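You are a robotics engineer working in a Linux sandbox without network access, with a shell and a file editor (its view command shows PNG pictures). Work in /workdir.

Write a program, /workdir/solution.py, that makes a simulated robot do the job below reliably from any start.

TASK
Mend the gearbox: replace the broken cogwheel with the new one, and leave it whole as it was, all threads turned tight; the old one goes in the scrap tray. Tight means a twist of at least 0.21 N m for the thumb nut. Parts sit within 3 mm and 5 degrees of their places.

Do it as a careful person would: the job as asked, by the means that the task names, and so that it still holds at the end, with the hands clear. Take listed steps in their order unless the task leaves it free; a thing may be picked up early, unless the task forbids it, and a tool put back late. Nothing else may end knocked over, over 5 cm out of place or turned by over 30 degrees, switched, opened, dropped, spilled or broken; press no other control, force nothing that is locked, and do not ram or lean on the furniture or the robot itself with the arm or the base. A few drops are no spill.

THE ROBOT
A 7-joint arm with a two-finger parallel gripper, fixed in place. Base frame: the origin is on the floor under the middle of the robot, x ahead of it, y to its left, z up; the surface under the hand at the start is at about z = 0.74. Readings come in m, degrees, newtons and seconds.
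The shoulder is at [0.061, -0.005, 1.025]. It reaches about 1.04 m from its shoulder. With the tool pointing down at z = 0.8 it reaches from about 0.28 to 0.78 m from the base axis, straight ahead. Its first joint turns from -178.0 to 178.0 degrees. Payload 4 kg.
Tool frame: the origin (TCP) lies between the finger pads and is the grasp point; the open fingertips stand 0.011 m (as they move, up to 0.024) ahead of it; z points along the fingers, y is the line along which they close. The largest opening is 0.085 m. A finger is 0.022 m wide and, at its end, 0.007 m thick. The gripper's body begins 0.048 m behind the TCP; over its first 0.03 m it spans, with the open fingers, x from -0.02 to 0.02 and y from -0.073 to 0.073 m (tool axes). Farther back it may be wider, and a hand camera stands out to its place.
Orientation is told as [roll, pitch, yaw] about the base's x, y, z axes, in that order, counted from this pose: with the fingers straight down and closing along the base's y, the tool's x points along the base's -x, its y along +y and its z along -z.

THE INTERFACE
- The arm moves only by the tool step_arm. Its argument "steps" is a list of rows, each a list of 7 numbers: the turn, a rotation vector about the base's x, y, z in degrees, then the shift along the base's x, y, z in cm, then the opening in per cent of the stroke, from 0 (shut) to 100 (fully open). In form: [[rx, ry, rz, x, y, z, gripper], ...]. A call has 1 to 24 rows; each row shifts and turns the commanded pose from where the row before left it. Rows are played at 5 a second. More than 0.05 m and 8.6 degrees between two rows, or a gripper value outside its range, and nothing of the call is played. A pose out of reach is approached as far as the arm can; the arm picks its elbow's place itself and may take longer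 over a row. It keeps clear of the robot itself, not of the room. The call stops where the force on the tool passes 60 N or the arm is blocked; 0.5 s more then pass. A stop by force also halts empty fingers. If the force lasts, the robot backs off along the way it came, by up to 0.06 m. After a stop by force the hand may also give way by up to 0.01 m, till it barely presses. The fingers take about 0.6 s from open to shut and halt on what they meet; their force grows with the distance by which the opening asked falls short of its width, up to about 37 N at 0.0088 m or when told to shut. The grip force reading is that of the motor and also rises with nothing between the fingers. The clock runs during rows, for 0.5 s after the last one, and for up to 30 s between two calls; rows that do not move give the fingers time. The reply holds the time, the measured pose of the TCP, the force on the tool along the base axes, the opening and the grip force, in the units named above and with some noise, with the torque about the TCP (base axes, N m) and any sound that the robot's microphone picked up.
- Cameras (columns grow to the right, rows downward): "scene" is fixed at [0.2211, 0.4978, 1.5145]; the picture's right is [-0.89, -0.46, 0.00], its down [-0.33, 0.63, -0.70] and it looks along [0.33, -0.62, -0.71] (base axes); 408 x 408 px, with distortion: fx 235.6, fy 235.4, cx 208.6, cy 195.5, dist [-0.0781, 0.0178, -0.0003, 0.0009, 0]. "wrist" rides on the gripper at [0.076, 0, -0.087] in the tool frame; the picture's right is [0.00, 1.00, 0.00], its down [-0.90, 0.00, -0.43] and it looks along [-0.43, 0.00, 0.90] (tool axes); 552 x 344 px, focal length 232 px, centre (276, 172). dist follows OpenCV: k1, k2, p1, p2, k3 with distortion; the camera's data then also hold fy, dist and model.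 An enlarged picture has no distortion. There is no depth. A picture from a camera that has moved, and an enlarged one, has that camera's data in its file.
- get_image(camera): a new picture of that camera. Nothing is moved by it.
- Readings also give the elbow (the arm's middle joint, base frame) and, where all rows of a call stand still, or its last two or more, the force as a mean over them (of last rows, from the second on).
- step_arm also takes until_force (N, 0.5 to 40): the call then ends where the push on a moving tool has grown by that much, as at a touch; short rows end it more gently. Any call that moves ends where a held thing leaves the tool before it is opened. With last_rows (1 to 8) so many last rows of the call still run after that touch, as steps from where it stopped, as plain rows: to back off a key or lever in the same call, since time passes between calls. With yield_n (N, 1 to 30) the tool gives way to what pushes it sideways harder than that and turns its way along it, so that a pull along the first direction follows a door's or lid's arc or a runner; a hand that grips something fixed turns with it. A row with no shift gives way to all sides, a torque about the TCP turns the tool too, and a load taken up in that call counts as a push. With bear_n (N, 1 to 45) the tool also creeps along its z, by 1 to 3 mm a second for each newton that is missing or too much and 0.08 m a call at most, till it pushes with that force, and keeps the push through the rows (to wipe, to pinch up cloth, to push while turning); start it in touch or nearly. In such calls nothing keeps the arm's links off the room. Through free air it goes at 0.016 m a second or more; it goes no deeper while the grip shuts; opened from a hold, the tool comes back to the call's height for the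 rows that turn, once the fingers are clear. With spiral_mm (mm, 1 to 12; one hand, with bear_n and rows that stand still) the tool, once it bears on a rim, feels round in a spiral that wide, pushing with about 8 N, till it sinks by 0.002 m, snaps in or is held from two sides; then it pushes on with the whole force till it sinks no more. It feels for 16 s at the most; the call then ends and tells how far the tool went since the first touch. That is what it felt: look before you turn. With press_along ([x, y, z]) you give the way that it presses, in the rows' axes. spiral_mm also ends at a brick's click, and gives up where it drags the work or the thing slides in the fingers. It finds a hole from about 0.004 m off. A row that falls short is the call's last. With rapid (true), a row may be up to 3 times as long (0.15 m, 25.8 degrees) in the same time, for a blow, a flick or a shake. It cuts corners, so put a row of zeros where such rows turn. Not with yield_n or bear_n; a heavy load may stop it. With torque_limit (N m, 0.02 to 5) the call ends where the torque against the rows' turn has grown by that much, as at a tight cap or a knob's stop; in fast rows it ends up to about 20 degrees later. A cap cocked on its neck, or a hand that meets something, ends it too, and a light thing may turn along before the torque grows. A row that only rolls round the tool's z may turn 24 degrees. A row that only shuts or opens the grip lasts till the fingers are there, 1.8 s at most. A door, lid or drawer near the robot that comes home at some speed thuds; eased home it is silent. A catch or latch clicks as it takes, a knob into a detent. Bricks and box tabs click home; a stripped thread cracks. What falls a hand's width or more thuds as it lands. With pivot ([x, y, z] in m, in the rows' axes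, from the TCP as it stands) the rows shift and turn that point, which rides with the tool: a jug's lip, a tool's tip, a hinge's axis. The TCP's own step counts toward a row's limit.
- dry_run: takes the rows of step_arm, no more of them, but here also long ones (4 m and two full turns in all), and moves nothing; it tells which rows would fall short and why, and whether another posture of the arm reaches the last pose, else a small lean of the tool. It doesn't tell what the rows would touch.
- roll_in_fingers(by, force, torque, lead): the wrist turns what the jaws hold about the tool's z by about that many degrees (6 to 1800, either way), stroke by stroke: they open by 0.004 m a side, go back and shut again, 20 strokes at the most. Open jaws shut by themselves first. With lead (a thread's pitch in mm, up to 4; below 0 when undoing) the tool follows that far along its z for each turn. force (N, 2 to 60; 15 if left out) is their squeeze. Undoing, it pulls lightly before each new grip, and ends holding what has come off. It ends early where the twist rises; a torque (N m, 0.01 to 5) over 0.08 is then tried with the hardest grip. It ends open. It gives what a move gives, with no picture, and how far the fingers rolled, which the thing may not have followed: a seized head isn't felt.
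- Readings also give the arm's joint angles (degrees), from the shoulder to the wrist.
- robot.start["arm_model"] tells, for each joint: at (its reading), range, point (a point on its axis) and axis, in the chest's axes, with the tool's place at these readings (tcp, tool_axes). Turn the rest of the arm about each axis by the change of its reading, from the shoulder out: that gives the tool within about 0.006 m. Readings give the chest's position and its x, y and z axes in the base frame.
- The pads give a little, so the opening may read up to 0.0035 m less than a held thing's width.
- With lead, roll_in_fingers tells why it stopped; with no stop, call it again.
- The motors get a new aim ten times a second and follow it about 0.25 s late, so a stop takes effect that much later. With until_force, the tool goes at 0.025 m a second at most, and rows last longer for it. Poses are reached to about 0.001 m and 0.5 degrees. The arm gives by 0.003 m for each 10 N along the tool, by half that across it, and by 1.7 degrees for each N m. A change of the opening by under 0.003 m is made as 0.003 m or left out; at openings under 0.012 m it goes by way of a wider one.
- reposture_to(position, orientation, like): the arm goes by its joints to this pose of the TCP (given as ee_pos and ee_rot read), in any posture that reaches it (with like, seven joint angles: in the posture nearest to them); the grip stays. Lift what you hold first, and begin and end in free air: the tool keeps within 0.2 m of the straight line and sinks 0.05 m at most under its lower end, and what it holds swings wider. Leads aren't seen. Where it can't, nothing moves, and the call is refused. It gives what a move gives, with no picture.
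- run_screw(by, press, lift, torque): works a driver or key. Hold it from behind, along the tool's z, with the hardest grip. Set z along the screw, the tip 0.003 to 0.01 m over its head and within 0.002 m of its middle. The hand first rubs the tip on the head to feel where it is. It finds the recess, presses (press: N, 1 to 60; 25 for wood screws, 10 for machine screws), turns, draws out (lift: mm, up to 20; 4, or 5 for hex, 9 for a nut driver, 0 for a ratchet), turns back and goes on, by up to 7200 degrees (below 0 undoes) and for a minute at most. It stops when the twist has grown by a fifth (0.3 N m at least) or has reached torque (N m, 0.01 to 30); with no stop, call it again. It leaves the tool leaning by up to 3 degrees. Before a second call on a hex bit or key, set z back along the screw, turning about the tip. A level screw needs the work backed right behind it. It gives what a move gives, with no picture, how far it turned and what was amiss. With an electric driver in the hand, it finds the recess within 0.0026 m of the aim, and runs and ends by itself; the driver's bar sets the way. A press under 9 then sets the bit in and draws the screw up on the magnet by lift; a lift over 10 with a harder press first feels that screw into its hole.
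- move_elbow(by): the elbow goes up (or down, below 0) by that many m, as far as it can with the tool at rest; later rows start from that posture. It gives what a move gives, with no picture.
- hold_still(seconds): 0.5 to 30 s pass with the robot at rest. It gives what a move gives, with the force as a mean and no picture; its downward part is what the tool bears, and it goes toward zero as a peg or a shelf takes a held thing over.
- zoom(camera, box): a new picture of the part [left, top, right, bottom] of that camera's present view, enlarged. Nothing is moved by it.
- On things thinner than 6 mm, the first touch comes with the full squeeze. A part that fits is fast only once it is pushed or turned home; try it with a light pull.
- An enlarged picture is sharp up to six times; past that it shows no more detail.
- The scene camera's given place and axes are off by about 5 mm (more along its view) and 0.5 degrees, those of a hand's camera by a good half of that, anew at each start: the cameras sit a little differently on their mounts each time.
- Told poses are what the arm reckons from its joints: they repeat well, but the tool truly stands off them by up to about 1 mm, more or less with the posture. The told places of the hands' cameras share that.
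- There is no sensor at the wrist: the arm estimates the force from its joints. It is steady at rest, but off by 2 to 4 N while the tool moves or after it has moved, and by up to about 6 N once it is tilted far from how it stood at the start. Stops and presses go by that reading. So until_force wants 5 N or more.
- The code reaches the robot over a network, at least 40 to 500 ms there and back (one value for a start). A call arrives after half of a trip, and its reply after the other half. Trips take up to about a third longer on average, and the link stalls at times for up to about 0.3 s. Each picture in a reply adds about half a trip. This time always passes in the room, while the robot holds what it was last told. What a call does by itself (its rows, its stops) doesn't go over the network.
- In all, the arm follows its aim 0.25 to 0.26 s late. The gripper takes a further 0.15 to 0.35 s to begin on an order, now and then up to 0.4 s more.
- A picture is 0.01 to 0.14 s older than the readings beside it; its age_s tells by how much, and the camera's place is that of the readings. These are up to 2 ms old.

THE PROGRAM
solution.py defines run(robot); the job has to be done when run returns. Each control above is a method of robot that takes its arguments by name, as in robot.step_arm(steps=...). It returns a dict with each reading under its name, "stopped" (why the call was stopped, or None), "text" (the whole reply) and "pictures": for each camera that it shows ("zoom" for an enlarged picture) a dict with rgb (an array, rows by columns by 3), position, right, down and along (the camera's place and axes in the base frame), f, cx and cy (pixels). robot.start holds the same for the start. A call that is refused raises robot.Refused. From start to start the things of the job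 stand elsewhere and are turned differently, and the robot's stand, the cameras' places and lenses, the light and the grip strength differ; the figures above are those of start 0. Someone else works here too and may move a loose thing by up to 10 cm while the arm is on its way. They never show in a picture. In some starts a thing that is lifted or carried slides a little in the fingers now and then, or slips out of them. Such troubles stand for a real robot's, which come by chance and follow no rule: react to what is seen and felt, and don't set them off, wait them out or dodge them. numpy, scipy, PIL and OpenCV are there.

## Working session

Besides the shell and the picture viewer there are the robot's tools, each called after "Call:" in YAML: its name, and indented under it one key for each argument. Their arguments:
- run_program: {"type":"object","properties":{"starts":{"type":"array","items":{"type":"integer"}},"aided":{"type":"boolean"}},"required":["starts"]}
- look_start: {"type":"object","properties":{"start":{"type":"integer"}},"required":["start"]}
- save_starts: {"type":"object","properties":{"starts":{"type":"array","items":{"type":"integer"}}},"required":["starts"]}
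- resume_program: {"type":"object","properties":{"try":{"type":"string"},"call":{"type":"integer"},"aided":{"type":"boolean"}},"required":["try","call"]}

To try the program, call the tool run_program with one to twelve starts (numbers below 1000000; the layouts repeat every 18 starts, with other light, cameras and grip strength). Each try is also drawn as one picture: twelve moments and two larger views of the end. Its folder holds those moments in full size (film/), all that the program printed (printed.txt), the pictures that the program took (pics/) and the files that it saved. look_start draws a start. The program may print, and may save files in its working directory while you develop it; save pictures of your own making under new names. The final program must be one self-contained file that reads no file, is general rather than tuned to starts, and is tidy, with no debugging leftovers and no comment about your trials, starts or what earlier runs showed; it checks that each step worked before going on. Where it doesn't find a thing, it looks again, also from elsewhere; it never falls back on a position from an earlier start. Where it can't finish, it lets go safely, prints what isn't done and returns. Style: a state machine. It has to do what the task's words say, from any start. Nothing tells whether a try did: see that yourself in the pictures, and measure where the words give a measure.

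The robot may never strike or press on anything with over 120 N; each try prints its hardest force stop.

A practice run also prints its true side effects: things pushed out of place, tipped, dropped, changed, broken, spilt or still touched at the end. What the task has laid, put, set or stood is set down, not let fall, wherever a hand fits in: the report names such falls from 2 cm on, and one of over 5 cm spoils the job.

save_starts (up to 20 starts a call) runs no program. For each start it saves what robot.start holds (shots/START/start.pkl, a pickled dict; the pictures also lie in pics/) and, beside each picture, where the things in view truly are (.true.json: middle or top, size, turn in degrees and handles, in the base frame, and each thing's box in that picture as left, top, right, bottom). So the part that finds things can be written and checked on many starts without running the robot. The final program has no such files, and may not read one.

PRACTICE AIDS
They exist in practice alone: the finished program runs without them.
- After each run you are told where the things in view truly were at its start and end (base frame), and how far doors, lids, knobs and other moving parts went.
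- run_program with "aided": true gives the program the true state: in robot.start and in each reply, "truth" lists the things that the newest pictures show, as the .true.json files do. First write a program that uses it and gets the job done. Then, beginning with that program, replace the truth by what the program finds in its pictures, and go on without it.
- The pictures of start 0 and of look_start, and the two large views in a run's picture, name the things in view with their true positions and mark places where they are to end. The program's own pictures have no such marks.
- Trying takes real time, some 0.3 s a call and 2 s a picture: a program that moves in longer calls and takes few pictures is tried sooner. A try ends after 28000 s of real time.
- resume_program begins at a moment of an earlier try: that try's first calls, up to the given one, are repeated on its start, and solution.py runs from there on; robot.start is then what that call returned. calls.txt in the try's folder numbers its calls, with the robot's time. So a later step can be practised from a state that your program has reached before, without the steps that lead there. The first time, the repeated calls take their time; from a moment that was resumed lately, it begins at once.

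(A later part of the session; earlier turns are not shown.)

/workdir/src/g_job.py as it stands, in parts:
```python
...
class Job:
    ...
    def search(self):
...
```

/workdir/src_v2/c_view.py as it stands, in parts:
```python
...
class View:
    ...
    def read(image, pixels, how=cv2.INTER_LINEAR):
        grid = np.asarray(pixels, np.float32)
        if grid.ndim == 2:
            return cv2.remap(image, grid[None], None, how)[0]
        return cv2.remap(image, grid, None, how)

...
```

Call:
run_program:
  starts: [108,109,110,111,112,113,114,115,116,117,118,119]
  aided: true

```text
start 108: the program ran to its end; ended at 1051 s after 533 calls; force stops 0; side effects: none; picture: runs/025_start108/film.png
truly, at the start (base frame, m): gearbox base middle [0.534, 0.016, 0.777], turned -110.0 degrees; pinion gear middle [0.552, 0.065, 0.789], turned -110.0 degrees; cogwheel middle [0.624, 0.259, 0.758], turned 69.0 degrees; output gear middle [0.513, -0.041, 0.782], turned -110.0 degrees; bearing bar middle [0.534, 0.016, 0.801], turned -110.0 degrees; thumb nut middle [0.574, 0.124, 0.813], turned -110.0 degrees; thumb nut middle [0.495, -0.092, 0.813], turned -110.0 degrees; hand wheel middle [0.552, 0.065, 0.818], turned -110.0 degrees; broken cogwheel middle [0.532, 0.008, 0.777], turned -110.0 degrees; scrap tray top [0.658, -0.22, 0.744], turned -90.0 degrees; scrap tray middle [0.658, -0.22, 0.755], turned -90.0 degrees; leaflet middle [0.872, 0.037, 0.873], turned -82.0 degrees; yellow plug middle [0.515, -0.38, 0.747], turned -90.0 degrees
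truly, at the end (base frame, m): gearbox base middle [0.534, 0.017, 0.777], turned -110.0 degrees; pinion gear middle [0.552, 0.065, 0.789], turned -108.0 degrees; cogwheel middle [0.532, 0.008, 0.777], turned 69.0 degrees; output gear middle [0.513, -0.041, 0.782], turned -110.0 degrees; bearing bar middle [0.534, 0.017, 0.801], turned -110.0 degrees; thumb nut middle [0.574, 0.125, 0.813], turned -46.0 degrees; thumb nut middle [0.495, -0.092, 0.813], turned -175.0 degrees; hand wheel middle [0.552, 0.065, 0.818], turned -110.0 degrees; broken cogwheel middle [0.66, -0.22, 0.762], turned 160.0 degrees; scrap tray top [0.658, -0.22, 0.744], turned -90.0 degrees; scrap tray middle [0.658, -0.22, 0.755], turned -90.0 degrees; leaflet middle [0.872, 0.037, 0.873], turned -82.0 degrees
The gearbox is mended.

start 109: the program ran to its end; ended at 916 s after 546 calls; force stops 0; side effects: none; picture: runs/025_start109/film.png
truly, at the start (base frame, m): gearbox base middle [0.628, 0.011, 0.777], turned -75.0 degrees; pinion gear middle [0.614, 0.061, 0.789], turned -75.0 degrees; cogwheel middle [0.538, 0.36, 0.758], turned 121.0 degrees; output gear middle [0.644, -0.048, 0.782], turned -75.0 degrees; bearing bar middle [0.628, 0.011, 0.801], turned -75.0 degrees; thumb nut middle [0.597, 0.122, 0.813], turned -75.0 degrees; hand wheel middle [0.614, 0.061, 0.818], turned -75.0 degrees; broken cogwheel middle [0.63, 0.003, 0.777], turned -75.0 degrees; scrap tray top [0.708, -0.27, 0.744], turned -90.0 degrees; yellow plug middle [0.565, -0.43, 0.747], turned -90.0 degrees; red plug middle [0.564, -0.48, 0.747], turned -90.0 degrees
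truly, at the end (base frame, m): gearbox base middle [0.628, 0.01, 0.777], turned -75.0 degrees; pinion gear middle [0.614, 0.061, 0.789], turned -75.0 degrees; cogwheel middle [0.63, 0.002, 0.777], turned 128.0 degrees; output gear middle [0.644, -0.049, 0.782], turned -74.0 degrees; bearing bar middle [0.628, 0.01, 0.801], turned -75.0 degrees; thumb nut middle [0.597, 0.121, 0.813], turned -43.0 degrees; thumb nut middle [0.658, -0.101, 0.813], turned -157.0 degrees; hand wheel middle [0.614, 0.061, 0.818], turned -75.0 degrees; broken cogwheel middle [0.708, -0.27, 0.762], turned -23.0 degrees; scrap tray top [0.708, -0.27, 0.744], turned -90.0 degrees; scrap tray middle [0.708, -0.27, 0.755], turned -90.0 degrees
The gearbox is mended.

start 110: the program ran to its end; ended at 1046 s after 556 calls; force stops 0; side effects: none; picture: runs/025_start110/film.png
truly, at the start (base frame, m): gearbox base middle [0.678, -0.038, 0.777], turned -85.0 degrees; pinion gear middle [0.674, 0.014, 0.789], turned -85.0 degrees; cogwheel middle [0.59, 0.225, 0.758], turned 108.0 degrees; output gear middle [0.684, -0.099, 0.782], turned -85.0 degrees; bearing bar middle [0.678, -0.038, 0.801], turned -85.0 degrees; thumb nut middle [0.668, 0.077, 0.813], turned -85.0 degrees; thumb nut middle [0.688, -0.152, 0.813], turned -85.0 degrees; hand wheel middle [0.674, 0.014, 0.818], turned -85.0 degrees; broken cogwheel middle [0.679, -0.046, 0.777], turned -85.0 degrees; scrap tray top [0.758, -0.32, 0.744], turned -90.0 degrees; scrap tray middle [0.758, -0.32, 0.755], turned -90.0 degrees; yellow plug middle [0.615, -0.48, 0.747], turned -90.0 degrees
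truly, at the end (base frame, m): gearbox base middle [0.678, -0.037, 0.777], turned -85.0 degrees; pinion gear middle [0.674, 0.015, 0.789], turned -85.0 degrees; cogwheel middle [0.679, -0.045, 0.777], turned 106.0 degrees; output gear middle [0.684, -0.098, 0.782], turned -78.0 degrees; bearing bar middle [0.678, -0.037, 0.801], turned -85.0 degrees; thumb nut middle [0.669, 0.078, 0.813], turned 78.0 degrees; thumb nut middle [0.688, -0.152, 0.813], turned -141.0 degrees; hand wheel middle [0.674, 0.015, 0.818], turned -84.0 degrees; broken cogwheel middle [0.758, -0.319, 0.762], turned -24.0 degrees; scrap tray top [0.758, -0.32, 0.744], turned -90.0 degrees
The gearbox is mended.

start 111: the program ran to its end; ended at 1068 s after 658 calls; force stops 0; side effects: none; picture: runs/025_start111/film.png
truly, at the start (base frame, m): gearbox base middle [0.704, 0.166, 0.777], turned -107.0 degrees; pinion gear middle [0.72, 0.216, 0.789], turned -107.0 degrees; cogwheel middle [0.531, 0.411, 0.758], turned 87.0 degrees; output gear middle [0.686, 0.107, 0.782], turned -107.0 degrees; bearing bar middle [0.704, 0.166, 0.801], turned -107.0 degrees; thumb nut middle [0.738, 0.276, 0.813], turned -107.0 degrees; thumb nut middle [0.67, 0.056, 0.813], turned -107.0 degrees; hand wheel middle [0.72, 0.216, 0.818], turned -107.0 degrees; broken cogwheel middle [0.702, 0.158, 0.777], turned -107.0 degrees; scrap tray top [0.708, -0.17, 0.744], turned -90.0 degrees
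truly, at the end (base frame, m): gearbox base middle [0.704, 0.166, 0.777], turned -107.0 degrees; pinion gear middle [0.72, 0.216, 0.789], turned -105.0 degrees; cogwheel middle [0.701, 0.158, 0.777], turned 93.0 degrees; output gear middle [0.686, 0.108, 0.782], turned -103.0 degrees; bearing bar middle [0.56, 0.171, 0.745], turned -108.0 degrees; thumb nut middle [0.628, 0.354, 0.747], turned -75.0 degrees; thumb nut middle [0.556, -0.127, 0.747], turned -120.0 degrees; hand wheel middle [0.499, 0.274, 0.748], turned -108.0 degrees; broken cogwheel middle [0.71, -0.169, 0.762], turned 165.0 degrees; scrap tray top [0.708, -0.17, 0.744], turned -90.0 degrees; scrap tray middle [0.708, -0.17, 0.755], turned -90.0 degrees; yellow plug middle [0.565, -0.33, 0.747], turned -90.0 degrees
Not finished: too many tries with the bearing bar.
Not done: insert the bearing bar.
Not done: insert the thumb nut.
Not done: insert the thumb nut.
Not done: insert the hand wheel.

start 112: the program ran to its end; ended at 987 s after 531 calls; force stops 0; side effects: none; picture: runs/025_start112/film.png
truly, at the start (base frame, m): gearbox base middle [0.631, -0.059, 0.777], turned -125.0 degrees; pinion gear middle [0.661, -0.016, 0.789], turned -125.0 degrees; cogwheel middle [0.614, 0.322, 0.758], turned -2.0 degrees; output gear middle [0.596, -0.109, 0.782], turned -125.0 degrees; bearing bar middle [0.631, -0.059, 0.801], turned -125.0 degrees; thumb nut middle [0.697, 0.036, 0.813], turned -125.0 degrees; thumb nut middle [0.566, -0.153, 0.813], turned -125.0 degrees; hand wheel middle [0.661, -0.016, 0.818], turned -125.0 degrees; broken cogwheel middle [0.626, -0.066, 0.777], turned -125.0 degrees; scrap tray top [0.758, -0.32, 0.744], turned -90.0 degrees
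truly, at the end (base frame, m): gearbox base middle [0.631, -0.059, 0.777], turned -125.0 degrees; pinion gear middle [0.66, -0.016, 0.789], turned -126.0 degrees; cogwheel middle [0.626, -0.066, 0.777], turned 0.0 degrees; output gear middle [0.596, -0.109, 0.782], turned -124.0 degrees; bearing bar middle [0.631, -0.059, 0.801], turned -125.0 degrees; thumb nut middle [0.696, 0.036, 0.813], turned -41.0 degrees; thumb nut middle [0.565, -0.153, 0.813], turned -111.0 degrees; hand wheel middle [0.66, -0.016, 0.818], turned -124.0 degrees; broken cogwheel middle [0.757, -0.32, 0.762], turned 155.0 degrees; scrap tray top [0.758, -0.32, 0.744], turned -90.0 degrees
The gearbox is mended.

start 113: the program ran to its end; ended at 1131 s after 564 calls; force stops 0; side effects: none; picture: runs/025_start113/film.png
truly, at the start (base frame, m): gearbox base middle [0.58, -0.206, 0.777], turned -73.0 degrees; pinion gear middle [0.565, -0.157, 0.789], turned -73.0 degrees; cogwheel middle [0.668, 0.106, 0.758], turned 173.0 degrees; output gear middle [0.598, -0.265, 0.782], turned -73.0 degrees; bearing bar middle [0.58, -0.206, 0.801], turned -73.0 degrees; thumb nut middle [0.546, -0.097, 0.813], turned -73.0 degrees; thumb nut middle [0.614, -0.316, 0.813], turned -73.0 degrees; hand wheel middle [0.565, -0.157, 0.818], turned -73.0 degrees; broken cogwheel middle [0.582, -0.214, 0.777], turned -73.0 degrees; scrap tray top [0.758, -0.32, 0.744], turned -90.0 degrees
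truly, at the end (base frame, m): gearbox base middle [0.58, -0.207, 0.777], turned -73.0 degrees; pinion gear middle [0.565, -0.157, 0.789], turned -71.0 degrees; cogwheel middle [0.583, -0.215, 0.777], turned 174.0 degrees; output gear middle [0.598, -0.265, 0.782], turned -69.0 degrees; bearing bar middle [0.58, -0.207, 0.801], turned -73.0 degrees; thumb nut middle [0.546, -0.097, 0.813], turned -125.0 degrees; thumb nut middle [0.614, -0.317, 0.813], turned 178.0 degrees; hand wheel middle [0.565, -0.157, 0.818], turned -73.0 degrees; broken cogwheel middle [0.758, -0.32, 0.762], turned -25.0 degrees; scrap tray top [0.758, -0.32, 0.744], turned -90.0 degrees; leaflet middle [0.939, 0.062, 0.873], turned -74.0 degrees
The gearbox is mended.

start 114: the program ran to its end; ended at 1028 s after 589 calls; force stops 0; side effects: none; picture: runs/025_start114/film.png
truly, at the start (base frame, m): gearbox base middle [0.555, -0.008, 0.777], turned -78.0 degrees; pinion gear middle [0.545, 0.043, 0.789], turned -78.0 degrees; cogwheel middle [0.716, 0.167, 0.758], turned 18.0 degrees; output gear middle [0.568, -0.068, 0.782], turned -78.0 degrees; bearing bar middle [0.555, -0.008, 0.801], turned -78.0 degrees; thumb nut middle [0.532, 0.104, 0.813], turned -78.0 degrees; thumb nut middle [0.578, -0.121, 0.813], turned -78.0 degrees; hand wheel middle [0.545, 0.043, 0.818], turned -78.0 degrees; broken cogwheel middle [0.557, -0.017, 0.777], turned -78.0 degrees; scrap tray top [0.708, -0.27, 0.744], turned -90.0 degrees; yellow plug middle [0.565, -0.43, 0.747], turned -90.0 degrees; red plug middle [0.564, -0.48, 0.747], turned -90.0 degrees
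truly, at the end (base frame, m): gearbox base middle [0.555, -0.009, 0.777], turned -79.0 degrees; pinion gear middle [0.545, 0.042, 0.789], turned -78.0 degrees; cogwheel middle [0.557, -0.017, 0.777], turned 22.0 degrees; output gear middle [0.567, -0.069, 0.782], turned -79.0 degrees; bearing bar middle [0.555, -0.009, 0.801], turned -79.0 degrees; thumb nut middle [0.532, 0.104, 0.813], turned -65.0 degrees; thumb nut middle [0.577, -0.121, 0.813], turned -131.0 degrees; hand wheel middle [0.545, 0.042, 0.818], turned -79.0 degrees; broken cogwheel middle [0.708, -0.27, 0.762], turned -23.0 degrees; scrap tray top [0.708, -0.27, 0.744], turned -90.0 degrees; scrap tray middle [0.708, -0.27, 0.755], turned -90.0 degrees
The gearbox is mended.

start 115: the program ran to its end; ended at 870 s after 505 calls; force stops 0; side effects: none; picture: runs/025_start115/film.png
truly, at the start (base frame, m): gearbox base middle [0.582, 0.103, 0.777], turned -130.0 degrees; pinion gear middle [0.616, 0.143, 0.789], turned -130.0 degrees; cogwheel middle [0.623, 0.338, 0.758], turned 66.0 degrees; output gear middle [0.543, 0.056, 0.782], turned -130.0 degrees; bearing bar middle [0.582, 0.103, 0.801], turned -130.0 degrees; thumb nut middle [0.656, 0.191, 0.813], turned -130.0 degrees; thumb nut middle [0.508, 0.015, 0.813], turned -130.0 degrees; hand wheel middle [0.616, 0.143, 0.818], turned -130.0 degrees; broken cogwheel middle [0.577, 0.096, 0.777], turned -130.0 degrees; scrap tray top [0.658, -0.17, 0.744], turned -90.0 degrees; leaflet middle [0.834, 0.155, 0.873], turned -93.0 degrees
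truly, at the end (base frame, m): gearbox base middle [0.582, 0.102, 0.777], turned -130.0 degrees; pinion gear middle [0.615, 0.142, 0.789], turned -131.0 degrees; cogwheel middle [0.576, 0.096, 0.777], turned 74.0 degrees; output gear middle [0.542, 0.055, 0.782], turned -130.0 degrees; bearing bar middle [0.582, 0.102, 0.801], turned -130.0 degrees; thumb nut middle [0.656, 0.19, 0.813], turned 11.0 degrees; thumb nut middle [0.508, 0.014, 0.813], turned -80.0 degrees; hand wheel middle [0.615, 0.142, 0.818], turned -130.0 degrees; broken cogwheel middle [0.659, -0.17, 0.762], turned 164.0 degrees; scrap tray top [0.658, -0.17, 0.744], turned -90.0 degrees; scrap tray middle [0.658, -0.17, 0.755], turned -90.0 degrees; leaflet middle [0.834, 0.155, 0.873], turned -93.0 degrees
The gearbox is mended.

start 116: the program ran to its end; ended at 983 s after 568 calls; force stops 0; side effects: none; picture: runs/025_start116/film.png
truly, at the start (base frame, m): gearbox base middle [0.686, -0.003, 0.777], turned -72.0 degrees; pinion gear middle [0.67, 0.047, 0.789], turned -72.0 degrees; cogwheel middle [0.561, 0.254, 0.758], turned 123.0 degrees; output gear middle [0.705, -0.061, 0.782], turned -72.0 degrees; bearing bar middle [0.686, -0.003, 0.801], turned -72.0 degrees; thumb nut middle [0.722, -0.112, 0.813], turned -72.0 degrees; hand wheel middle [0.67, 0.047, 0.818], turned -72.0 degrees; broken cogwheel middle [0.689, -0.011, 0.777], turned -72.0 degrees; scrap tray top [0.758, -0.27, 0.744], turned -90.0 degrees
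truly, at the end (base frame, m): gearbox base middle [0.687, -0.002, 0.777], turned -72.0 degrees; pinion gear middle [0.67, 0.047, 0.789], turned -71.0 degrees; cogwheel middle [0.689, -0.01, 0.777], turned 131.0 degrees; output gear middle [0.706, -0.061, 0.782], turned -72.0 degrees; bearing bar middle [0.686, -0.003, 0.801], turned -72.0 degrees; thumb nut middle [0.651, 0.107, 0.813], turned -84.0 degrees; thumb nut middle [0.722, -0.112, 0.813], turned 2.0 degrees; hand wheel middle [0.67, 0.047, 0.818], turned -72.0 degrees; broken cogwheel middle [0.758, -0.27, 0.762], turned -21.0 degrees; scrap tray top [0.758, -0.27, 0.744], turned -90.0 degrees
The gearbox is mended.

start 117: the program ran to its end; ended at 920 s after 544 calls; force stops 0; side effects: none; picture: runs/025_start117/film.png
truly, at the start (base frame, m): gearbox base middle [0.62, 0.039, 0.777], turned -53.0 degrees; pinion gear middle [0.588, 0.08, 0.789], turned -53.0 degrees; cogwheel middle [0.568, 0.319, 0.758], turned 117.0 degrees; output gear middle [0.657, -0.01, 0.782], turned -53.0 degrees; bearing bar middle [0.62, 0.039, 0.801], turned -53.0 degrees; thumb nut middle [0.55, 0.13, 0.813], turned -53.0 degrees; thumb nut middle [0.69, -0.053, 0.813], turned -53.0 degrees; hand wheel middle [0.588, 0.08, 0.818], turned -53.0 degrees; broken cogwheel middle [0.625, 0.032, 0.777], turned -53.0 degrees; scrap tray top [0.658, -0.22, 0.744], turned -90.0 degrees
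truly, at the end (base frame, m): gearbox base middle [0.62, 0.039, 0.777], turned -53.0 degrees; pinion gear middle [0.589, 0.08, 0.789], turned -54.0 degrees; cogwheel middle [0.625, 0.033, 0.777], turned 117.0 degrees; output gear middle [0.657, -0.009, 0.782], turned -48.0 degrees; bearing bar middle [0.62, 0.039, 0.801], turned -53.0 degrees; thumb nut middle [0.551, 0.131, 0.813], turned -102.0 degrees; thumb nut middle [0.69, -0.052, 0.813], turned -174.0 degrees; hand wheel middle [0.589, 0.08, 0.818], turned -53.0 degrees; broken cogwheel middle [0.662, -0.22, 0.762], turned -20.0 degrees; scrap tray top [0.658, -0.22, 0.744], turned -90.0 degrees; scrap tray middle [0.658, -0.22, 0.755], turned -90.0 degrees; leaflet middle [0.905, 0.066, 0.873], turned -79.0 degrees
The gearbox is mended.

start 118: the program ran to its end; ended at 978 s after 569 calls; force stops 0; side effects: none; picture: runs/025_start118/film.png
truly, at the start (base frame, m): gearbox base middle [0.588, 0.158, 0.777], turned -163.0 degrees; pinion gear middle [0.638, 0.172, 0.789], turned -163.0 degrees; cogwheel middle [0.562, 0.493, 0.758], turned -42.0 degrees; output gear middle [0.529, 0.14, 0.782], turned -163.0 degrees; bearing bar middle [0.588, 0.158, 0.801], turned -163.0 degrees; thumb nut middle [0.698, 0.19, 0.813], turned -163.0 degrees; thumb nut middle [0.477, 0.125, 0.813], turned -163.0 degrees; hand wheel middle [0.638, 0.172, 0.818], turned -163.0 degrees; broken cogwheel middle [0.58, 0.155, 0.777], turned -163.0 degrees; scrap tray top [0.658, -0.12, 0.744], turned -90.0 degrees
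truly, at the end (base frame, m): gearbox base middle [0.586, 0.159, 0.777], turned -163.0 degrees; pinion gear middle [0.636, 0.174, 0.789], turned -159.0 degrees; cogwheel middle [0.578, 0.156, 0.777], turned -42.0 degrees; output gear middle [0.528, 0.141, 0.782], turned -159.0 degrees; bearing bar middle [0.587, 0.159, 0.801], turned -163.0 degrees; thumb nut middle [0.476, 0.125, 0.813], turned -21.0 degrees; hand wheel middle [0.636, 0.174, 0.818], turned -164.0 degrees; broken cogwheel middle [0.659, -0.121, 0.762], turned 168.0 degrees; scrap tray top [0.658, -0.12, 0.744], turned -90.0 degrees; scrap tray middle [0.658, -0.12, 0.755], turned -90.0 degrees; yellow plug middle [0.515, -0.28, 0.747], turned -90.0 degrees; leaflet middle [0.915, 0.129, 0.873], turned -89.0 degrees; red plug middle [0.514, -0.33, 0.747], turned -90.0 degrees
The gearbox is mended.

start 119: the program ran to its end; ended at 1091 s after 534 calls; force stops 0; side effects: none; picture: runs/025_start119/film.png
truly, at the start (base frame, m): gearbox base middle [0.631, 0.057, 0.777], turned -99.0 degrees; pinion gear middle [0.639, 0.109, 0.789], turned -99.0 degrees; cogwheel middle [0.695, 0.377, 0.758], turned 66.0 degrees; output gear middle [0.622, -0.003, 0.782], turned -99.0 degrees; bearing bar middle [0.631, 0.057, 0.801], turned -99.0 degrees; thumb nut middle [0.648, 0.171, 0.813], turned -99.0 degrees; thumb nut middle [0.613, -0.056, 0.813], turned -99.0 degrees; hand wheel middle [0.639, 0.109, 0.818], turned -99.0 degrees; broken cogwheel middle [0.63, 0.049, 0.777], turned -99.0 degrees; scrap tray top [0.708, -0.22, 0.744], turned -90.0 degrees; scrap tray middle [0.708, -0.22, 0.755], turned -90.0 degrees; yellow plug middle [0.565, -0.38, 0.747],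 turned -90.0 degrees
truly, at the end (base frame, m): gearbox base middle [0.631, 0.058, 0.777], turned -99.0 degrees; pinion gear middle [0.638, 0.109, 0.789], turned -99.0 degrees; cogwheel middle [0.629, 0.05, 0.777], turned 81.0 degrees; output gear middle [0.622, -0.003, 0.782], turned -99.0 degrees; bearing bar middle [0.631, 0.058, 0.801], turned -99.0 degrees; thumb nut middle [0.648, 0.172, 0.813], turned -127.0 degrees; thumb nut middle [0.614, -0.056, 0.813], turned -178.0 degrees; hand wheel middle [0.638, 0.109, 0.818], turned -99.0 degrees; broken cogwheel middle [0.708, -0.219, 0.762], turned 161.0 degrees; scrap tray top [0.708, -0.22, 0.744], turned -90.0 degrees; scrap tray middle [0.708, -0.22, 0.755], turned -90.0 degrees; leaflet middle [0.933, 0.002, 0.873], turned -104.0 degrees
The gearbox is mended.
```

```bash
cd /workdir; python3 brief.py runs/025_* | cut -c1-250 | head -120
```

```text
##### runs/025_start108 1032.2 s 522 calls
  approach thumb nut 778.6 #404  sNone
  search thumb nut 783.9 #407  fallen [([0.445,-0.194,0.747],0,0.86,143) fallen [([0.445,-0.194,0.747],0,0.96,177)
##### runs/025_start109 905.7 s 538 calls
  miss thumb nut 526.1 #345  
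  search thumb nut 528.2 #347  fallen [([0.636,0.309,0.747],0,0.83,135) fallen [([0.636,0.309,0.747],0,0.97,179)
##### runs/025_start110 1030.8 s 546 calls
  scrap broken cogwheel 455.4 #236  s0.76 HTrue[0.7,0.6,49.7][0.4,-0.4]s0.91 <yaw-0 tilt8 cam+0.1 slope8 room31>
  scrap broken cogwheel 473.0 #247  s0.72 HTrue[-1.9,0.4,49.0][5.6,-0.1]s0.76 <yaw-0 tilt10 cam+0.2 slope4 room30>
  scrap broken cogwheel 492.8 #261  s0.74 HTrue[-4.2,0.4,49.1][9.9,0.0]s0.86 <yaw-0 tilt10 cam+0.2 slope0 room31> s0.96 s0.73
##### runs/025_start111 1041.4 s 640 calls
  miss bearing bar 546.4 #331  
  search bearing bar 548.1 #333  fallen [([0.531,0.131,0.745],1,0.85,369) fallen [([0.53,0.131,0.745],2,0.86,401)]
  approach bearing bar 606.5 #353  <yaw+58 tilt20 cam+0.3 sw20 room4>
  grasp bearing bar 610.7 #355  <yaw+58 tilt20 cam+0.3 sw20 room4>
  regrip bearing bar 626.1 #364  HTrue[-4.1,0.3,26.8][19.9,0.5]s0.79 <yaw+54 tilt20 cam+0.3 slope0 room-0> s0.85
  approach bearing bar 647.1 #378  <yaw+55 tilt20 cam+0.3 sw20 room8> s0.91
  grasp bearing bar 648.5 #380  <yaw+55 tilt20 cam+0.3 sw20 room8> s0.88
  regrip bearing bar 663.7 #389  HTrue[-4.2,0.2,27.6][19.8,0.5]s0.78 <yaw+54 tilt20 cam+0.3 slope0 room3> s0.88
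  approach bearing bar 683.5 #402  <yaw+54 tilt20 cam+0.3 sw20 room8> s0.9
  grasp bearing bar 685.4 #404  <yaw+54 tilt20 cam+0.3 sw20 room8> s0.84
  regrip bearing bar 700.5 #413  HTrue[-3.1,0.4,27.9][20.3,0.9]s0.79 <yaw+55 tilt21 cam+0.4 slope0 room2> s0.92
  approach bearing bar 721.7 #427  <yaw+54 tilt20 cam+0.3 sw20 room8> s0.91
  grasp bearing bar 723.6 #429  <yaw+54 tilt20 cam+0.3 sw20 room8> s0.81
  regrip bearing bar 738.3 #438  HTrue[-4.1,0.6,27.2][20.4,-0.7]s0.80 <yaw+55 tilt21 cam+0.4 slope0 room1> s0.89
  approach bearing bar 759.1 #452  <yaw+55 tilt20 cam+0.3 sw20 room8> s0.89
  grasp bearing bar 760.5 #454  <yaw+55 tilt20 cam+0.3 sw20 room8> s0.85
  regrip bearing bar 776.4 #464  HTrue[-3.5,0.3,27.3][20.1,0.4]s0.78 <yaw+55 tilt21 cam+0.4 slope0 room1> s0.87
  approach bearing bar 796.5 #477  <yaw+55 tilt20 cam+0.3 sw20 room8> s0.87
  grasp bearing bar 799.0 #480  <yaw+55 tilt20 cam+0.3 sw20 room8> s0.84
  regrip bearing bar 815.4 #490  HTrue[-3.1,0.4,27.5][20.0,0.7]s0.82 <yaw+54 tilt20 cam+0.3 slope0 room1> s0.91
  approach bearing bar 836.5 #504  <yaw+54 tilt20 cam+0.3 sw20 room8> s0.9
  grasp bearing bar 838.4 #506  <yaw+54 tilt20 cam+0.3 sw20 room8> s0.89
  regrip bearing bar 856.4 #518  HTrue[-3.6,0.3,27.9][20.1,1.0]s0.80 <yaw+55 tilt21 cam+0.4 slope0 room2> s0.92
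  approach bearing bar 877.4 #532  <yaw+55 tilt20 cam+0.3 sw20 room8> s0.89
  grasp bearing bar 879.3 #534  <yaw+55 tilt20 cam+0.3 sw20 room8> s0.85
  regrip bearing bar 893.8 #543  HTrue[-4.3,0.4,28.0][20.1,0.6]s0.82 <yaw+55 tilt21 cam+0.4 slope0 room4> s0.87
  approach bearing bar 913.6 #556  <yaw+54 tilt20 cam+0.3 sw20 room8> s0.91
  grasp bearing bar 915.5 #558  <yaw+54 tilt20 cam+0.3 sw20 room8> s0.87
  regrip bearing bar 930.2 #567  HTrue[-3.9,0.3,27.3][20.2,0.4]s0.80 <yaw+55 tilt21 cam+0.4 slope0 room2> s0.89
  approach bearing bar 950.3 #580  <yaw+54 tilt20 cam+0.3 sw20 room8> s0.87
  grasp bearing bar 952.1 #582  <yaw+54 tilt20 cam+0.3 sw20 room8> s0.84
  regrip bearing bar 967.0 #591  HTrue[-3.4,0.6,27.8][20.1,0.6]s0.82 <yaw+55 tilt21 cam+0.4 slope0 room2> s0.91
  approach bearing bar 986.6 #604  <yaw+55 tilt20 cam+0.3 sw20 room8> s0.91
  grasp bearing bar 988.0 #606  <yaw+55 tilt20 cam+0.3 sw20 room8> s0.85
  regrip bearing bar 1003.0 #615  HTrue[-3.4,0.3,28.0][20.1,0.3]s0.81 <yaw+54 tilt21 cam+0.4 slope0 room4> s0.9
  approach bearing bar 1024.2 #629  <yaw+55 tilt20 cam+0.3 sw20 room8> s0.9
  grasp bearing bar 1026.1 #631  <yaw+55 tilt20 cam+0.3 sw20 room8> s0.87
  regrip bearing bar 1041.4 #640  
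  give_up bearing bar 1041.4 #640 too many tries with the bearing bar HTrue[-3.8,0.3,27.5][20.0,0.0]s0.80 <yaw+54 tilt20 cam+0.3 slope0 room3> s0.88
##### runs/025_start112 972.9 s 523 calls
  scrap broken cogwheel 449.5 #240  s0.64 HTrue[0.6,0.6,49.1][0.4,-0.3]s0.83 <yaw-0 tilt8 cam+0.1 slope8 room31>
  scrap broken cogwheel 471.1 #254  s0.55 HTrue[-2.9,0.6,48.5][7.7,-0.2]s0.82 <yaw-0 tilt10 cam+0.2 slope2 room30> s0.82 s0.69
##### runs/025_start113 1115.0 s 556 calls
  scrap broken cogwheel 479.8 #236  s0.59 HTrue[-0.3,0.4,50.2][0.2,0.0]s0.87 <yaw-0 tilt10 cam+0.2 slope10 room31>
  scrap broken cogwheel 498.7 #248  s0.57 HTrue[-1.9,0.3,49.9][3.7,0.1]s0.89 <yaw-0 tilt10 cam+0.2 slope6 room32>
  scrap broken cogwheel 516.9 #260  s0.62 HTrue[-4.3,0.3,49.4][8.2,-0.0]s0.86 <yaw+0 tilt10 cam+0.2 slope2 room31> s0.89 s0.7
  grasp thumb nut 845.0 #437  sNone
  search thumb nut 852.0 #441  fallen [([0.531,-0.476,0.748],9,0.78,118) fallen [([0.531,-0.477,0.747],0,0.9,158)]
##### runs/025_start114 1016.3 s 581 calls
  park thumb nut 309.9 #164  #165:left the tool #165:thud
  recover thumb nut 311.6 #165  
  search thumb nut 312.8 #166  fallen [([0.558,-0.237,0.748],177,0.68,131) fallen [([0.558,-0.236,0.748],178,0.72,154)]
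  approach thumb nut 352.0 #184  <yaw+31 tilt55 cam+0.8 sw125 room3>
  grasp thumb nut 357.9 #186  <yaw+31 tilt55 cam+0.8 sw125 room3>
  park thumb nut 375.1 #195  <yaw+71 tilt35 cam-0.6 slope90 room9>
  search thumb nut 391.0 #204  fallen [([0.49,-0.334,0.754],91,0.67,108) fallen [([0.49,-0.334,0.754],90,0.55,60)]
  approach thumb nut 434.6 #223  <yaw+73 tilt50 cam+0.8 sw40 room2>
  grasp thumb nut 439.3 #226  <yaw+73 tilt50 cam+0.8 sw40 room2>
  park thumb nut 453.7 #234  <yaw+71 tilt20 cam-0.3 slope20 room1> s0.96 fallen [([0.495,-0.337,0.747],0,0.81,128)]
  release new cogwheel 617.3 #357  s0.69
##### runs/025_start115 854.6 s 496 calls
  grasp hand wheel 31.6 #17  s0.68
##### runs/025_start116 970.1 s 558 calls
  lift output gear 380.1 #212  #213:left the tool
  recover output gear 381.4 #213  
  search output gear 382.6 #214  fallen [([0.705,-0.06,0.783],0,0.71,251)] fallen [([0.705,-0.06,0.783],0,0.75,287)]
  scrap broken cogwheel 467.1 #270  s0.73 HTrue[0.7,0.3,49.2][0.7,-0.2]s0.91 <yaw-0 tilt7 cam+0.1 slope6 room31>
  scrap broken cogwheel 482.5 #282  s0.68 HTrue[-2.4,0.1,48.7][7.2,-0.3]s0.89 <yaw+0 tilt7 cam+0.1 slope0 room31> s0.83 s0.75
##### runs/025_start117 909.2 s 536 calls
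  lift bearing bar 491.6 #321  #323:left the tool
  recover bearing bar 494.9 #323  
  search bearing bar 496.2 #324  fallen [([0.48,-0.027,0.745],0,0.74,280) fallen [([0.48,-0.026,0.745],0,0.81,336)]
##### runs/025_start118 962.4 s 559 calls
  search hand wheel 878.7 #509  fallen [([0.636,0.174,0.818],0,0.84,101) fallen [([0.636,0.174,0.818],0,0.83,101)]
##### runs/025_start119 1070.4 s 522 calls
  approach new cogwheel 525.3 #261  <yaw+36 tilt4 cam+0.1 sw4 room99> s0.82
  grasp new cogwheel 529.8 #263  <yaw+36 tilt4 cam+0.1 sw4 room99> s0.83
  insert new cogwheel 546.1 #272  HTrue[-2.5,0.5,49.3][4.4,0.3]s0.83
```

```bash
cd /workdir && f(){ awk "/#$2 /{p=1} p{print} /#$3 /{exit}" runs/$1/log.txt | cut -c1-230; echo; }; f 025_start111 322 333; f 025_start109 336 347; f 025_start110 240 247; f 025_start110 255 261; f 025_start118 500 511
```

```text
    #322 zoom [([0.686, 0.108, 0.782], -103.0, 0)]
      locate ([0.686, 0.1081, 0.77], 'd', [0.2, 0.7, 0.0], 'yaw', np.float64(-96.5), 'slope', 0, 's', 0.91)
== approach bearing bar 533.6 call 322
      choose yaw+53 tilt0 cam+0.0 sw0 room5
    #323 5 535.5 [0.5653, 0.1822, 0.872] e [-0.2, -0.6, 0.0] [0.0, -0.2, -107.0] F [0.0, 0.0, 0.0] w 0.052 0.2 j [-46.0, 81.0, 26.0] 
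    #324 get_image [([0.565, 0.182, 0.745], -107.0, 0)]
      locate ([0.5652, 0.1825, 0.74], 'd', [-0.3, -0.3, 0.0], 'yaw', np.float64(-106.7), 'slope', 0, 's', 0.88)
== grasp bearing bar 535.5 call 324
      choose yaw+53 tilt0 cam+0.0 sw0 room5
    #325 1 536.7 [0.5656, 0.182, 0.8718] e [0.4, -0.5, -0.2] [0.0, -0.1, -107.0] F [0.0, 0.0, 1.0] w 0.052 0.0 j [-46.0, 81.0, 26.0] 
    #326 9 540.6 [0.5654, 0.1829, 0.7895] e [0.2, 0.4, -0.8] [-0.1, -0.2, -107.0] F [0.0, 1.0, 1.0] w 0.052 0.0 j [-42.0, 85.0, 22.0] 
    #327 2 541.7 [0.5656, 0.1828, 0.79] e [0.4, 0.3, -0.3] [0.0, -0.1, -107.0] F [0.0, 1.0, 1.0] w 0.052 0.0 j [-42.0, 85.0, 22.0] 
    #328 get_image [([0.565, 0.182, 0.745], -107.0, 0)]
      locate ([0.5652, 0.1825, 0.74], 'd', [-0.0, -0.0, 0.0], 'yaw', np.float64(-106.7), 'slope', 0, 's', 0.95)
    #329 2 543.0 [0.5655, 0.1828, 0.7899] e [0.3, 0.3, -0.4] [0.0, -0.1, -107.0] F [0.0, 1.0, 1.0] w 0.052 0.1 j [-43.0, 85.0, 22.0] 
    #330 6 545.1 [0.5653, 0.1819, 0.7703] e [0.1, -0.6, 5.0] [-0.2, -0.1, -107.0] F [0.0, 1.0, 2.0] w 0.0524 0.3 j [-41.0, 85.0, 22.0] ['stopped in row 6: the force on the tool changed by as much as was asked; the commanded pos']
    #331 2 546.4 [0.5657, 0.1821, 0.7703] e [0.5, -0.4, 5.0] [-0.1, -0.1, -106.5] F [0.0, 2.0, 0.0] w 0.0524 0.2 j [-41.0, 85.0, 22.0] ['stopped in row 2: the force on the tool changed by as much as was asked; the commanded pos']
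== miss bearing bar 546.4 call 331
    #332 1 547.2 [0.5658, 0.182, 0.7704] e [0.1, -0.1, 0.1] [0.0, -0.1, -106.5] F [0.0, 1.0, 0.0] w 0.0524 0.5 j [-41.0, 85.0, 22.0] 
    #333 1 548.1 [0.5653, 0.182, 0.7953] e [-0.5, -0.1, 0.0] [0.0, -0.1, -106.5] F [0.0, 1.0, -1.0] w 0.052 0.1 j [-42.0, 85.0, 23.0] 

    #336 7 514.4 [0.636, 0.2402, 0.8724] e [-0.2, -0.4, 0.4] [-0.2, 0.2, 105.7] F [-0.0, -2.0, -1.0] w 0.0489 0.1 j [-9.0, 58.0, -101.0] 
    #337 zoom [([0.636, 0.242, 0.747], 98.0, 0)]
      locate ([0.6365, 0.2412, 0.74], 'd', [0.3, 0.6, 0.0], 'yaw', np.float64(157.8), 'slope', 0, 's', 0.98)
== grasp thumb nut 514.4 call 337
      choose yaw-97 tilt0 cam+0.0 sw0 room6
    #338 1 516.1 [0.6368, 0.2405, 0.8721] e [0.3, -0.7, 0.1] [-0.2, 0.2, 105.7] F [-0.0, -1.0, -1.0] w 0.0489 0.1 j [-9.0, 58.0, -101.0] 
    #339 9 519.9 [0.6359, 0.2402, 0.79] e [-0.6, -1.0, -1.0] [-0.1, 0.2, 105.8] F [-0.0, -2.0, 1.0] w 0.0489 0.1 j [-9.0, 63.0, -102.0] 
    #340 2 520.8 [0.6361, 0.2401, 0.7905] e [-0.4, -1.1, -0.5] [-0.2, 0.2, 105.7] F [-0.0, -2.0, 1.0] w 0.0489 0.1 j [-9.0, 63.0, -102.0] 
    #341 2 521.8 [0.6369, 0.2415, 0.7905] e [0.4, 0.3, -0.5] [-0.2, 0.2, 105.7] F [-0.0, -2.0, 1.0] w 0.0489 0.1 j [-9.0, 63.0, -102.0] 
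    #342 zoom [([0.636, 0.242, 0.747], 98.0, 0)]
      locate ([0.6368, 0.2409, 0.74], 'd', [0.3, -0.3, 0.0], 'yaw', np.float64(157.8), 'slope', 0, 's', 0.99)
    #343 2 522.8 [0.637, 0.2415, 0.7906] e [0.2, 0.6, -0.4] [-0.2, 0.2, 105.7] F [-0.0, -2.0, 1.0] w 0.0489 0.0 j [-9.0, 63.0, -102.0] 
    #344 6 524.6 [0.6372, 0.2418, 0.7657] e [0.4, 0.9, -0.3] [-0.1, 0.2, 105.8] F [1.0, -1.0, 1.0] w 0.0489 0.1 j [-8.0, 63.0, -102.0] 
    #345 1 526.1 [0.6371, 0.2417, 0.7655] e [0.3, 0.8, -0.5] [-0.2, 0.2, 105.4] F [1.0, -1.0, 1.0] w 0.0 28.5 j [-8.0, 64.0, -102.0] 
== miss thumb nut 526.1 call 345
    #346 1 527.4 [0.6371, 0.2417, 0.7656] e [0.3, 0.8, -0.4] [-0.2, 0.2, 105.4] F [1.0, -2.0, 1.0] w 0.0476 0.1 j [-8.0, 64.0, -102.0] 
    #347 1 528.2 [0.6367, 0.2415, 0.7905] e [-0.1, 0.6, -0.5] [-0.2, 0.2, 105.4] F [0.0, -2.0, 0.0] w 0.0476 0.0 j [-8.0, 63.0, -102.0] 

    #240 4 461.7 [0.7595, -0.3181, 0.8914] e [0.7, 1.1, 0.0] [-0.6, 11.3, 155.4] F [-4.0, -1.0, 1.0] w 0.0209 40.6 j [-13.0, 16.0, -2.0] 
    #241 2 463.6 [0.7585, -0.3204, 0.8902] e [-0.3, -1.2, -1.2] [0.1, 10.8, 155.2] F [-3.0, -0.0, -1.0] w 0.0209 40.6 j [-13.0, 13.0, -2.0] 
    #242 2 464.7 [0.7588, -0.3189, 0.8917] e [-0.0, 0.3, 0.3] [0.1, 10.8, 155.2] F [-3.0, 1.0, -1.0] w 0.0209 40.3 j [-13.0, 13.0, -2.0] 
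    #243 zoom [([0.765, -0.322, 0.861], -25.0, 11)]
      hold True [0.7, 0.6, 49.7] [0.4, -0.4] s0.91
      choose yaw-0 tilt8 cam+0.1 slope8 room31
    #244 1 466.1 [0.7541, -0.3164, 0.8929] e [0.1, 0.3, 1.5] [-0.3, 10.1, 155.5] F [-2.0, -0.0, 0.0] w 0.0209 41.0 j [-13.0, 14.0, -2.0] 
    #245 5 468.9 [0.7538, -0.3164, 0.8424] e [-0.2, 0.3, 0.7] [-0.4, 8.9, 155.5] F [-2.0, 0.0, 1.0] w 0.0209 41.1 j [-13.0, 19.0, -2.0] 
    #246 2 470.0 [0.7539, -0.3163, 0.8425] e [-0.1, 0.4, 0.8] [-0.4, 8.9, 155.5] F [-2.0, 0.0, 1.0] w 0.0209 40.7 j [-13.0, 19.0, -2.0] 
    #247 11 473.0 [0.7552, -0.317, 0.7952] e [1.2, -0.3, 5.5] [-0.3, 8.4, 155.5] F [-2.0, -1.0, 6.0] w 0.0209 40.3 j [-12.0, 21.0, -2.0] 

    #255 zoom [([0.764, -0.321, 0.861], -24.0, 5)]
      hold True [-1.9, 0.4, 49.0] [5.6, -0.1] s0.76
      choose yaw-0 tilt10 cam+0.2 slope4 room30
    #256 1 483.3 [0.7543, -0.3163, 0.8917] e [0.1, 0.7, 0.4] [-0.1, 10.1, 155.7] F [-2.0, 0.0, -1.0] w 0.0209 40.4 j [-11.0, 14.0, -1.0] 
    #257 6 486.2 [0.7542, -0.3167, 0.8391] e [-0.0, 0.3, 0.7] [-0.1, 10.1, 155.7] F [-2.0, -2.0, 1.0] w 0.0209 41.0 j [-15.0, 24.0, -3.0] 
    #258 2 487.3 [0.7543, -0.3164, 0.8394] e [0.1, 0.6, 1.0] [-0.1, 10.1, 155.7] F [-2.0, -2.0, 1.0] w 0.0209 41.1 j [-15.0, 24.0, -3.0] 
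    #259 2 488.4 [0.7544, -0.3165, 0.8379] e [0.2, 0.5, -0.5] [-0.4, 9.7, 155.2] F [-3.0, -3.0, 0.0] w 0.0209 40.7 j [-15.0, 22.0, -3.0] 
    #260 11 491.7 [0.7544, -0.3178, 0.7933] e [0.2, -0.8, 6.9] [-0.4, 9.7, 155.2] F [-3.0, -1.0, 1.0] w 0.0209 40.7 j [-15.0, 27.0, -4.0] ['stopped in row 11: the force on the tool changed by as much as was asked; the commanded po
    #261 2 492.8 [0.7546, -0.3176, 0.7932] e [0.4, -0.6, 6.8] [-0.2, 9.8, 155.2] F [-4.0, -1.0, 7.0] w 0.0209 41.7 j [-14.0, 27.0, -4.0] 

    #500 8 870.7 [0.6365, 0.1735, 0.8338] e [0.2, 0.1, 15.5] [-0.2, 0.2, -163.3] F [-11.0, -1.0, 25.0] w 0.0428 35.0 j [30.0, 69.0, 17.0] ['heard: snap']
    #501 2 871.7 [0.6365, 0.1734, 0.8339] e [0.2, 0.0, 0.1] [-0.2, 0.1, -163.3] F [-2.0, 1.0, 2.0] w 0.0428 34.9 j [30.0, 69.0, 17.0] 
    #502 2 872.7 [0.6365, 0.1735, 0.8347] e [0.2, 0.1, -2.6] [-0.1, -0.1, -163.3] F [-1.0, 1.0, -2.0] w 0.0428 34.4 j [30.0, 68.0, 17.0] 
    #503 1 873.6 [0.6366, 0.1735, 0.8346] e [0.3, 0.1, 0.8] [-0.1, -0.1, -163.3] F [-2.0, 1.0, 1.0] w 0.0428 34.5 j [30.0, 68.0, 17.0] 
== release hand wheel 873.6 call 503
    #504 1 874.8 [0.637, 0.1725, 0.8335] e [0.7, -0.9, -0.3] [0.1, 0.1, -163.3] F [0.0, -1.0, 0.0] w 0.0593 0.3 j [30.0, 69.0, 17.0] 
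    #505 2 875.8 [0.6367, 0.1724, 0.8636] e [0.4, -1.0, -0.2] [0.1, 0.2, -163.3] F [1.0, -1.0, 1.0] w 0.0593 0.0 j [30.0, 67.0, 16.0] 
    #506 1 876.7 [0.6363, 0.1723, 0.8711] e [0.0, -1.1, -0.9] [0.1, 0.1, -163.3] F [1.0, -1.0, 0.0] w 0.0593 0.1 j [30.0, 66.0, 16.0] 
    #507 2 877.7 [0.6375, 0.1716, 0.8712] e [0.8, -0.8, -0.8] [0.1, 0.1, -163.3] F [1.0, -1.0, 1.0] w 0.0593 0.0 j [30.0, 66.0, 16.0] 
    #508 2 878.7 [0.6368, 0.1721, 0.8726] e [0.1, -0.3, 0.6] [-0.4, -0.1, -163.3] F [1.0, -1.0, 1.0] w 0.0597 0.1 j [30.0, 66.0, 16.0] 
    #509 zoom [([0.636, 0.174, 0.818], -164.0, 0)]
      locate ([0.6352, 0.1739, 0.81], 'd', [-1.6, 1.5, 0.0], 'yaw', np.float64(-163.4), 'slope', 0, 's', 0.79)
== search hand wheel 878.7 call 509
    #510 1 880.3 [0.6359, 0.172, 0.9008] e [-0.8, -0.4, 0.8] [-0.2, -0.2, -163.2] F [-0.0, -0.0, 1.0] w 0.0851 0.1 j [32.0, 64.0, 16.0] 
    #511 18 884.5 [0.6175, 0.1366, 0.9001] e [-0.2, -0.6, 0.1] [-0.3, -0.3, 61.6] F [1.0, -1.0, -0.0] w 0.0851 0.0 j [61.0, 73.0, -102.0] 
```

```bash
cd /workdir && python3 - <<'E'
import glob,re,os
n=0
for d in sorted(glob.glob('runs/0*')):
    if not os.path.exists(d+'/log.txt'): continue
    k=int(d[5:8]); 
    L=open(d+'/log.txt').read().split('\n')
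    if any('DROP' in l for l in L) or len(L)<300: continue
    n+=1; st=''
    for i,l in enumerate(L):
        if l.startswith('=='): st=' '.join(l.split()[1:4])
        if 'left the tool' in l:
            z=re.search(r'\[([-\d.]+), ([-\d.]+), ([-\d.]+)\]',l)
            print(d[5:],st,z.group(3),'thud' if 'thud' in l else '')
print(n)
E
```

```text
017_start3 lift new cogwheel 0.8817 
019_start100 lift new cogwheel 0.888 
019_start17 park thumb nut 0.8102 thud
019_start2 park thumb nut 0.8655 thud
019_start2 lift thumb nut 0.8636 
019_start8 pull broken cogwheel 0.8509 
025_start114 park thumb nut 0.8644 thud
025_start116 lift output gear 0.8216 
025_start117 lift bearing bar 0.8631 
31
```

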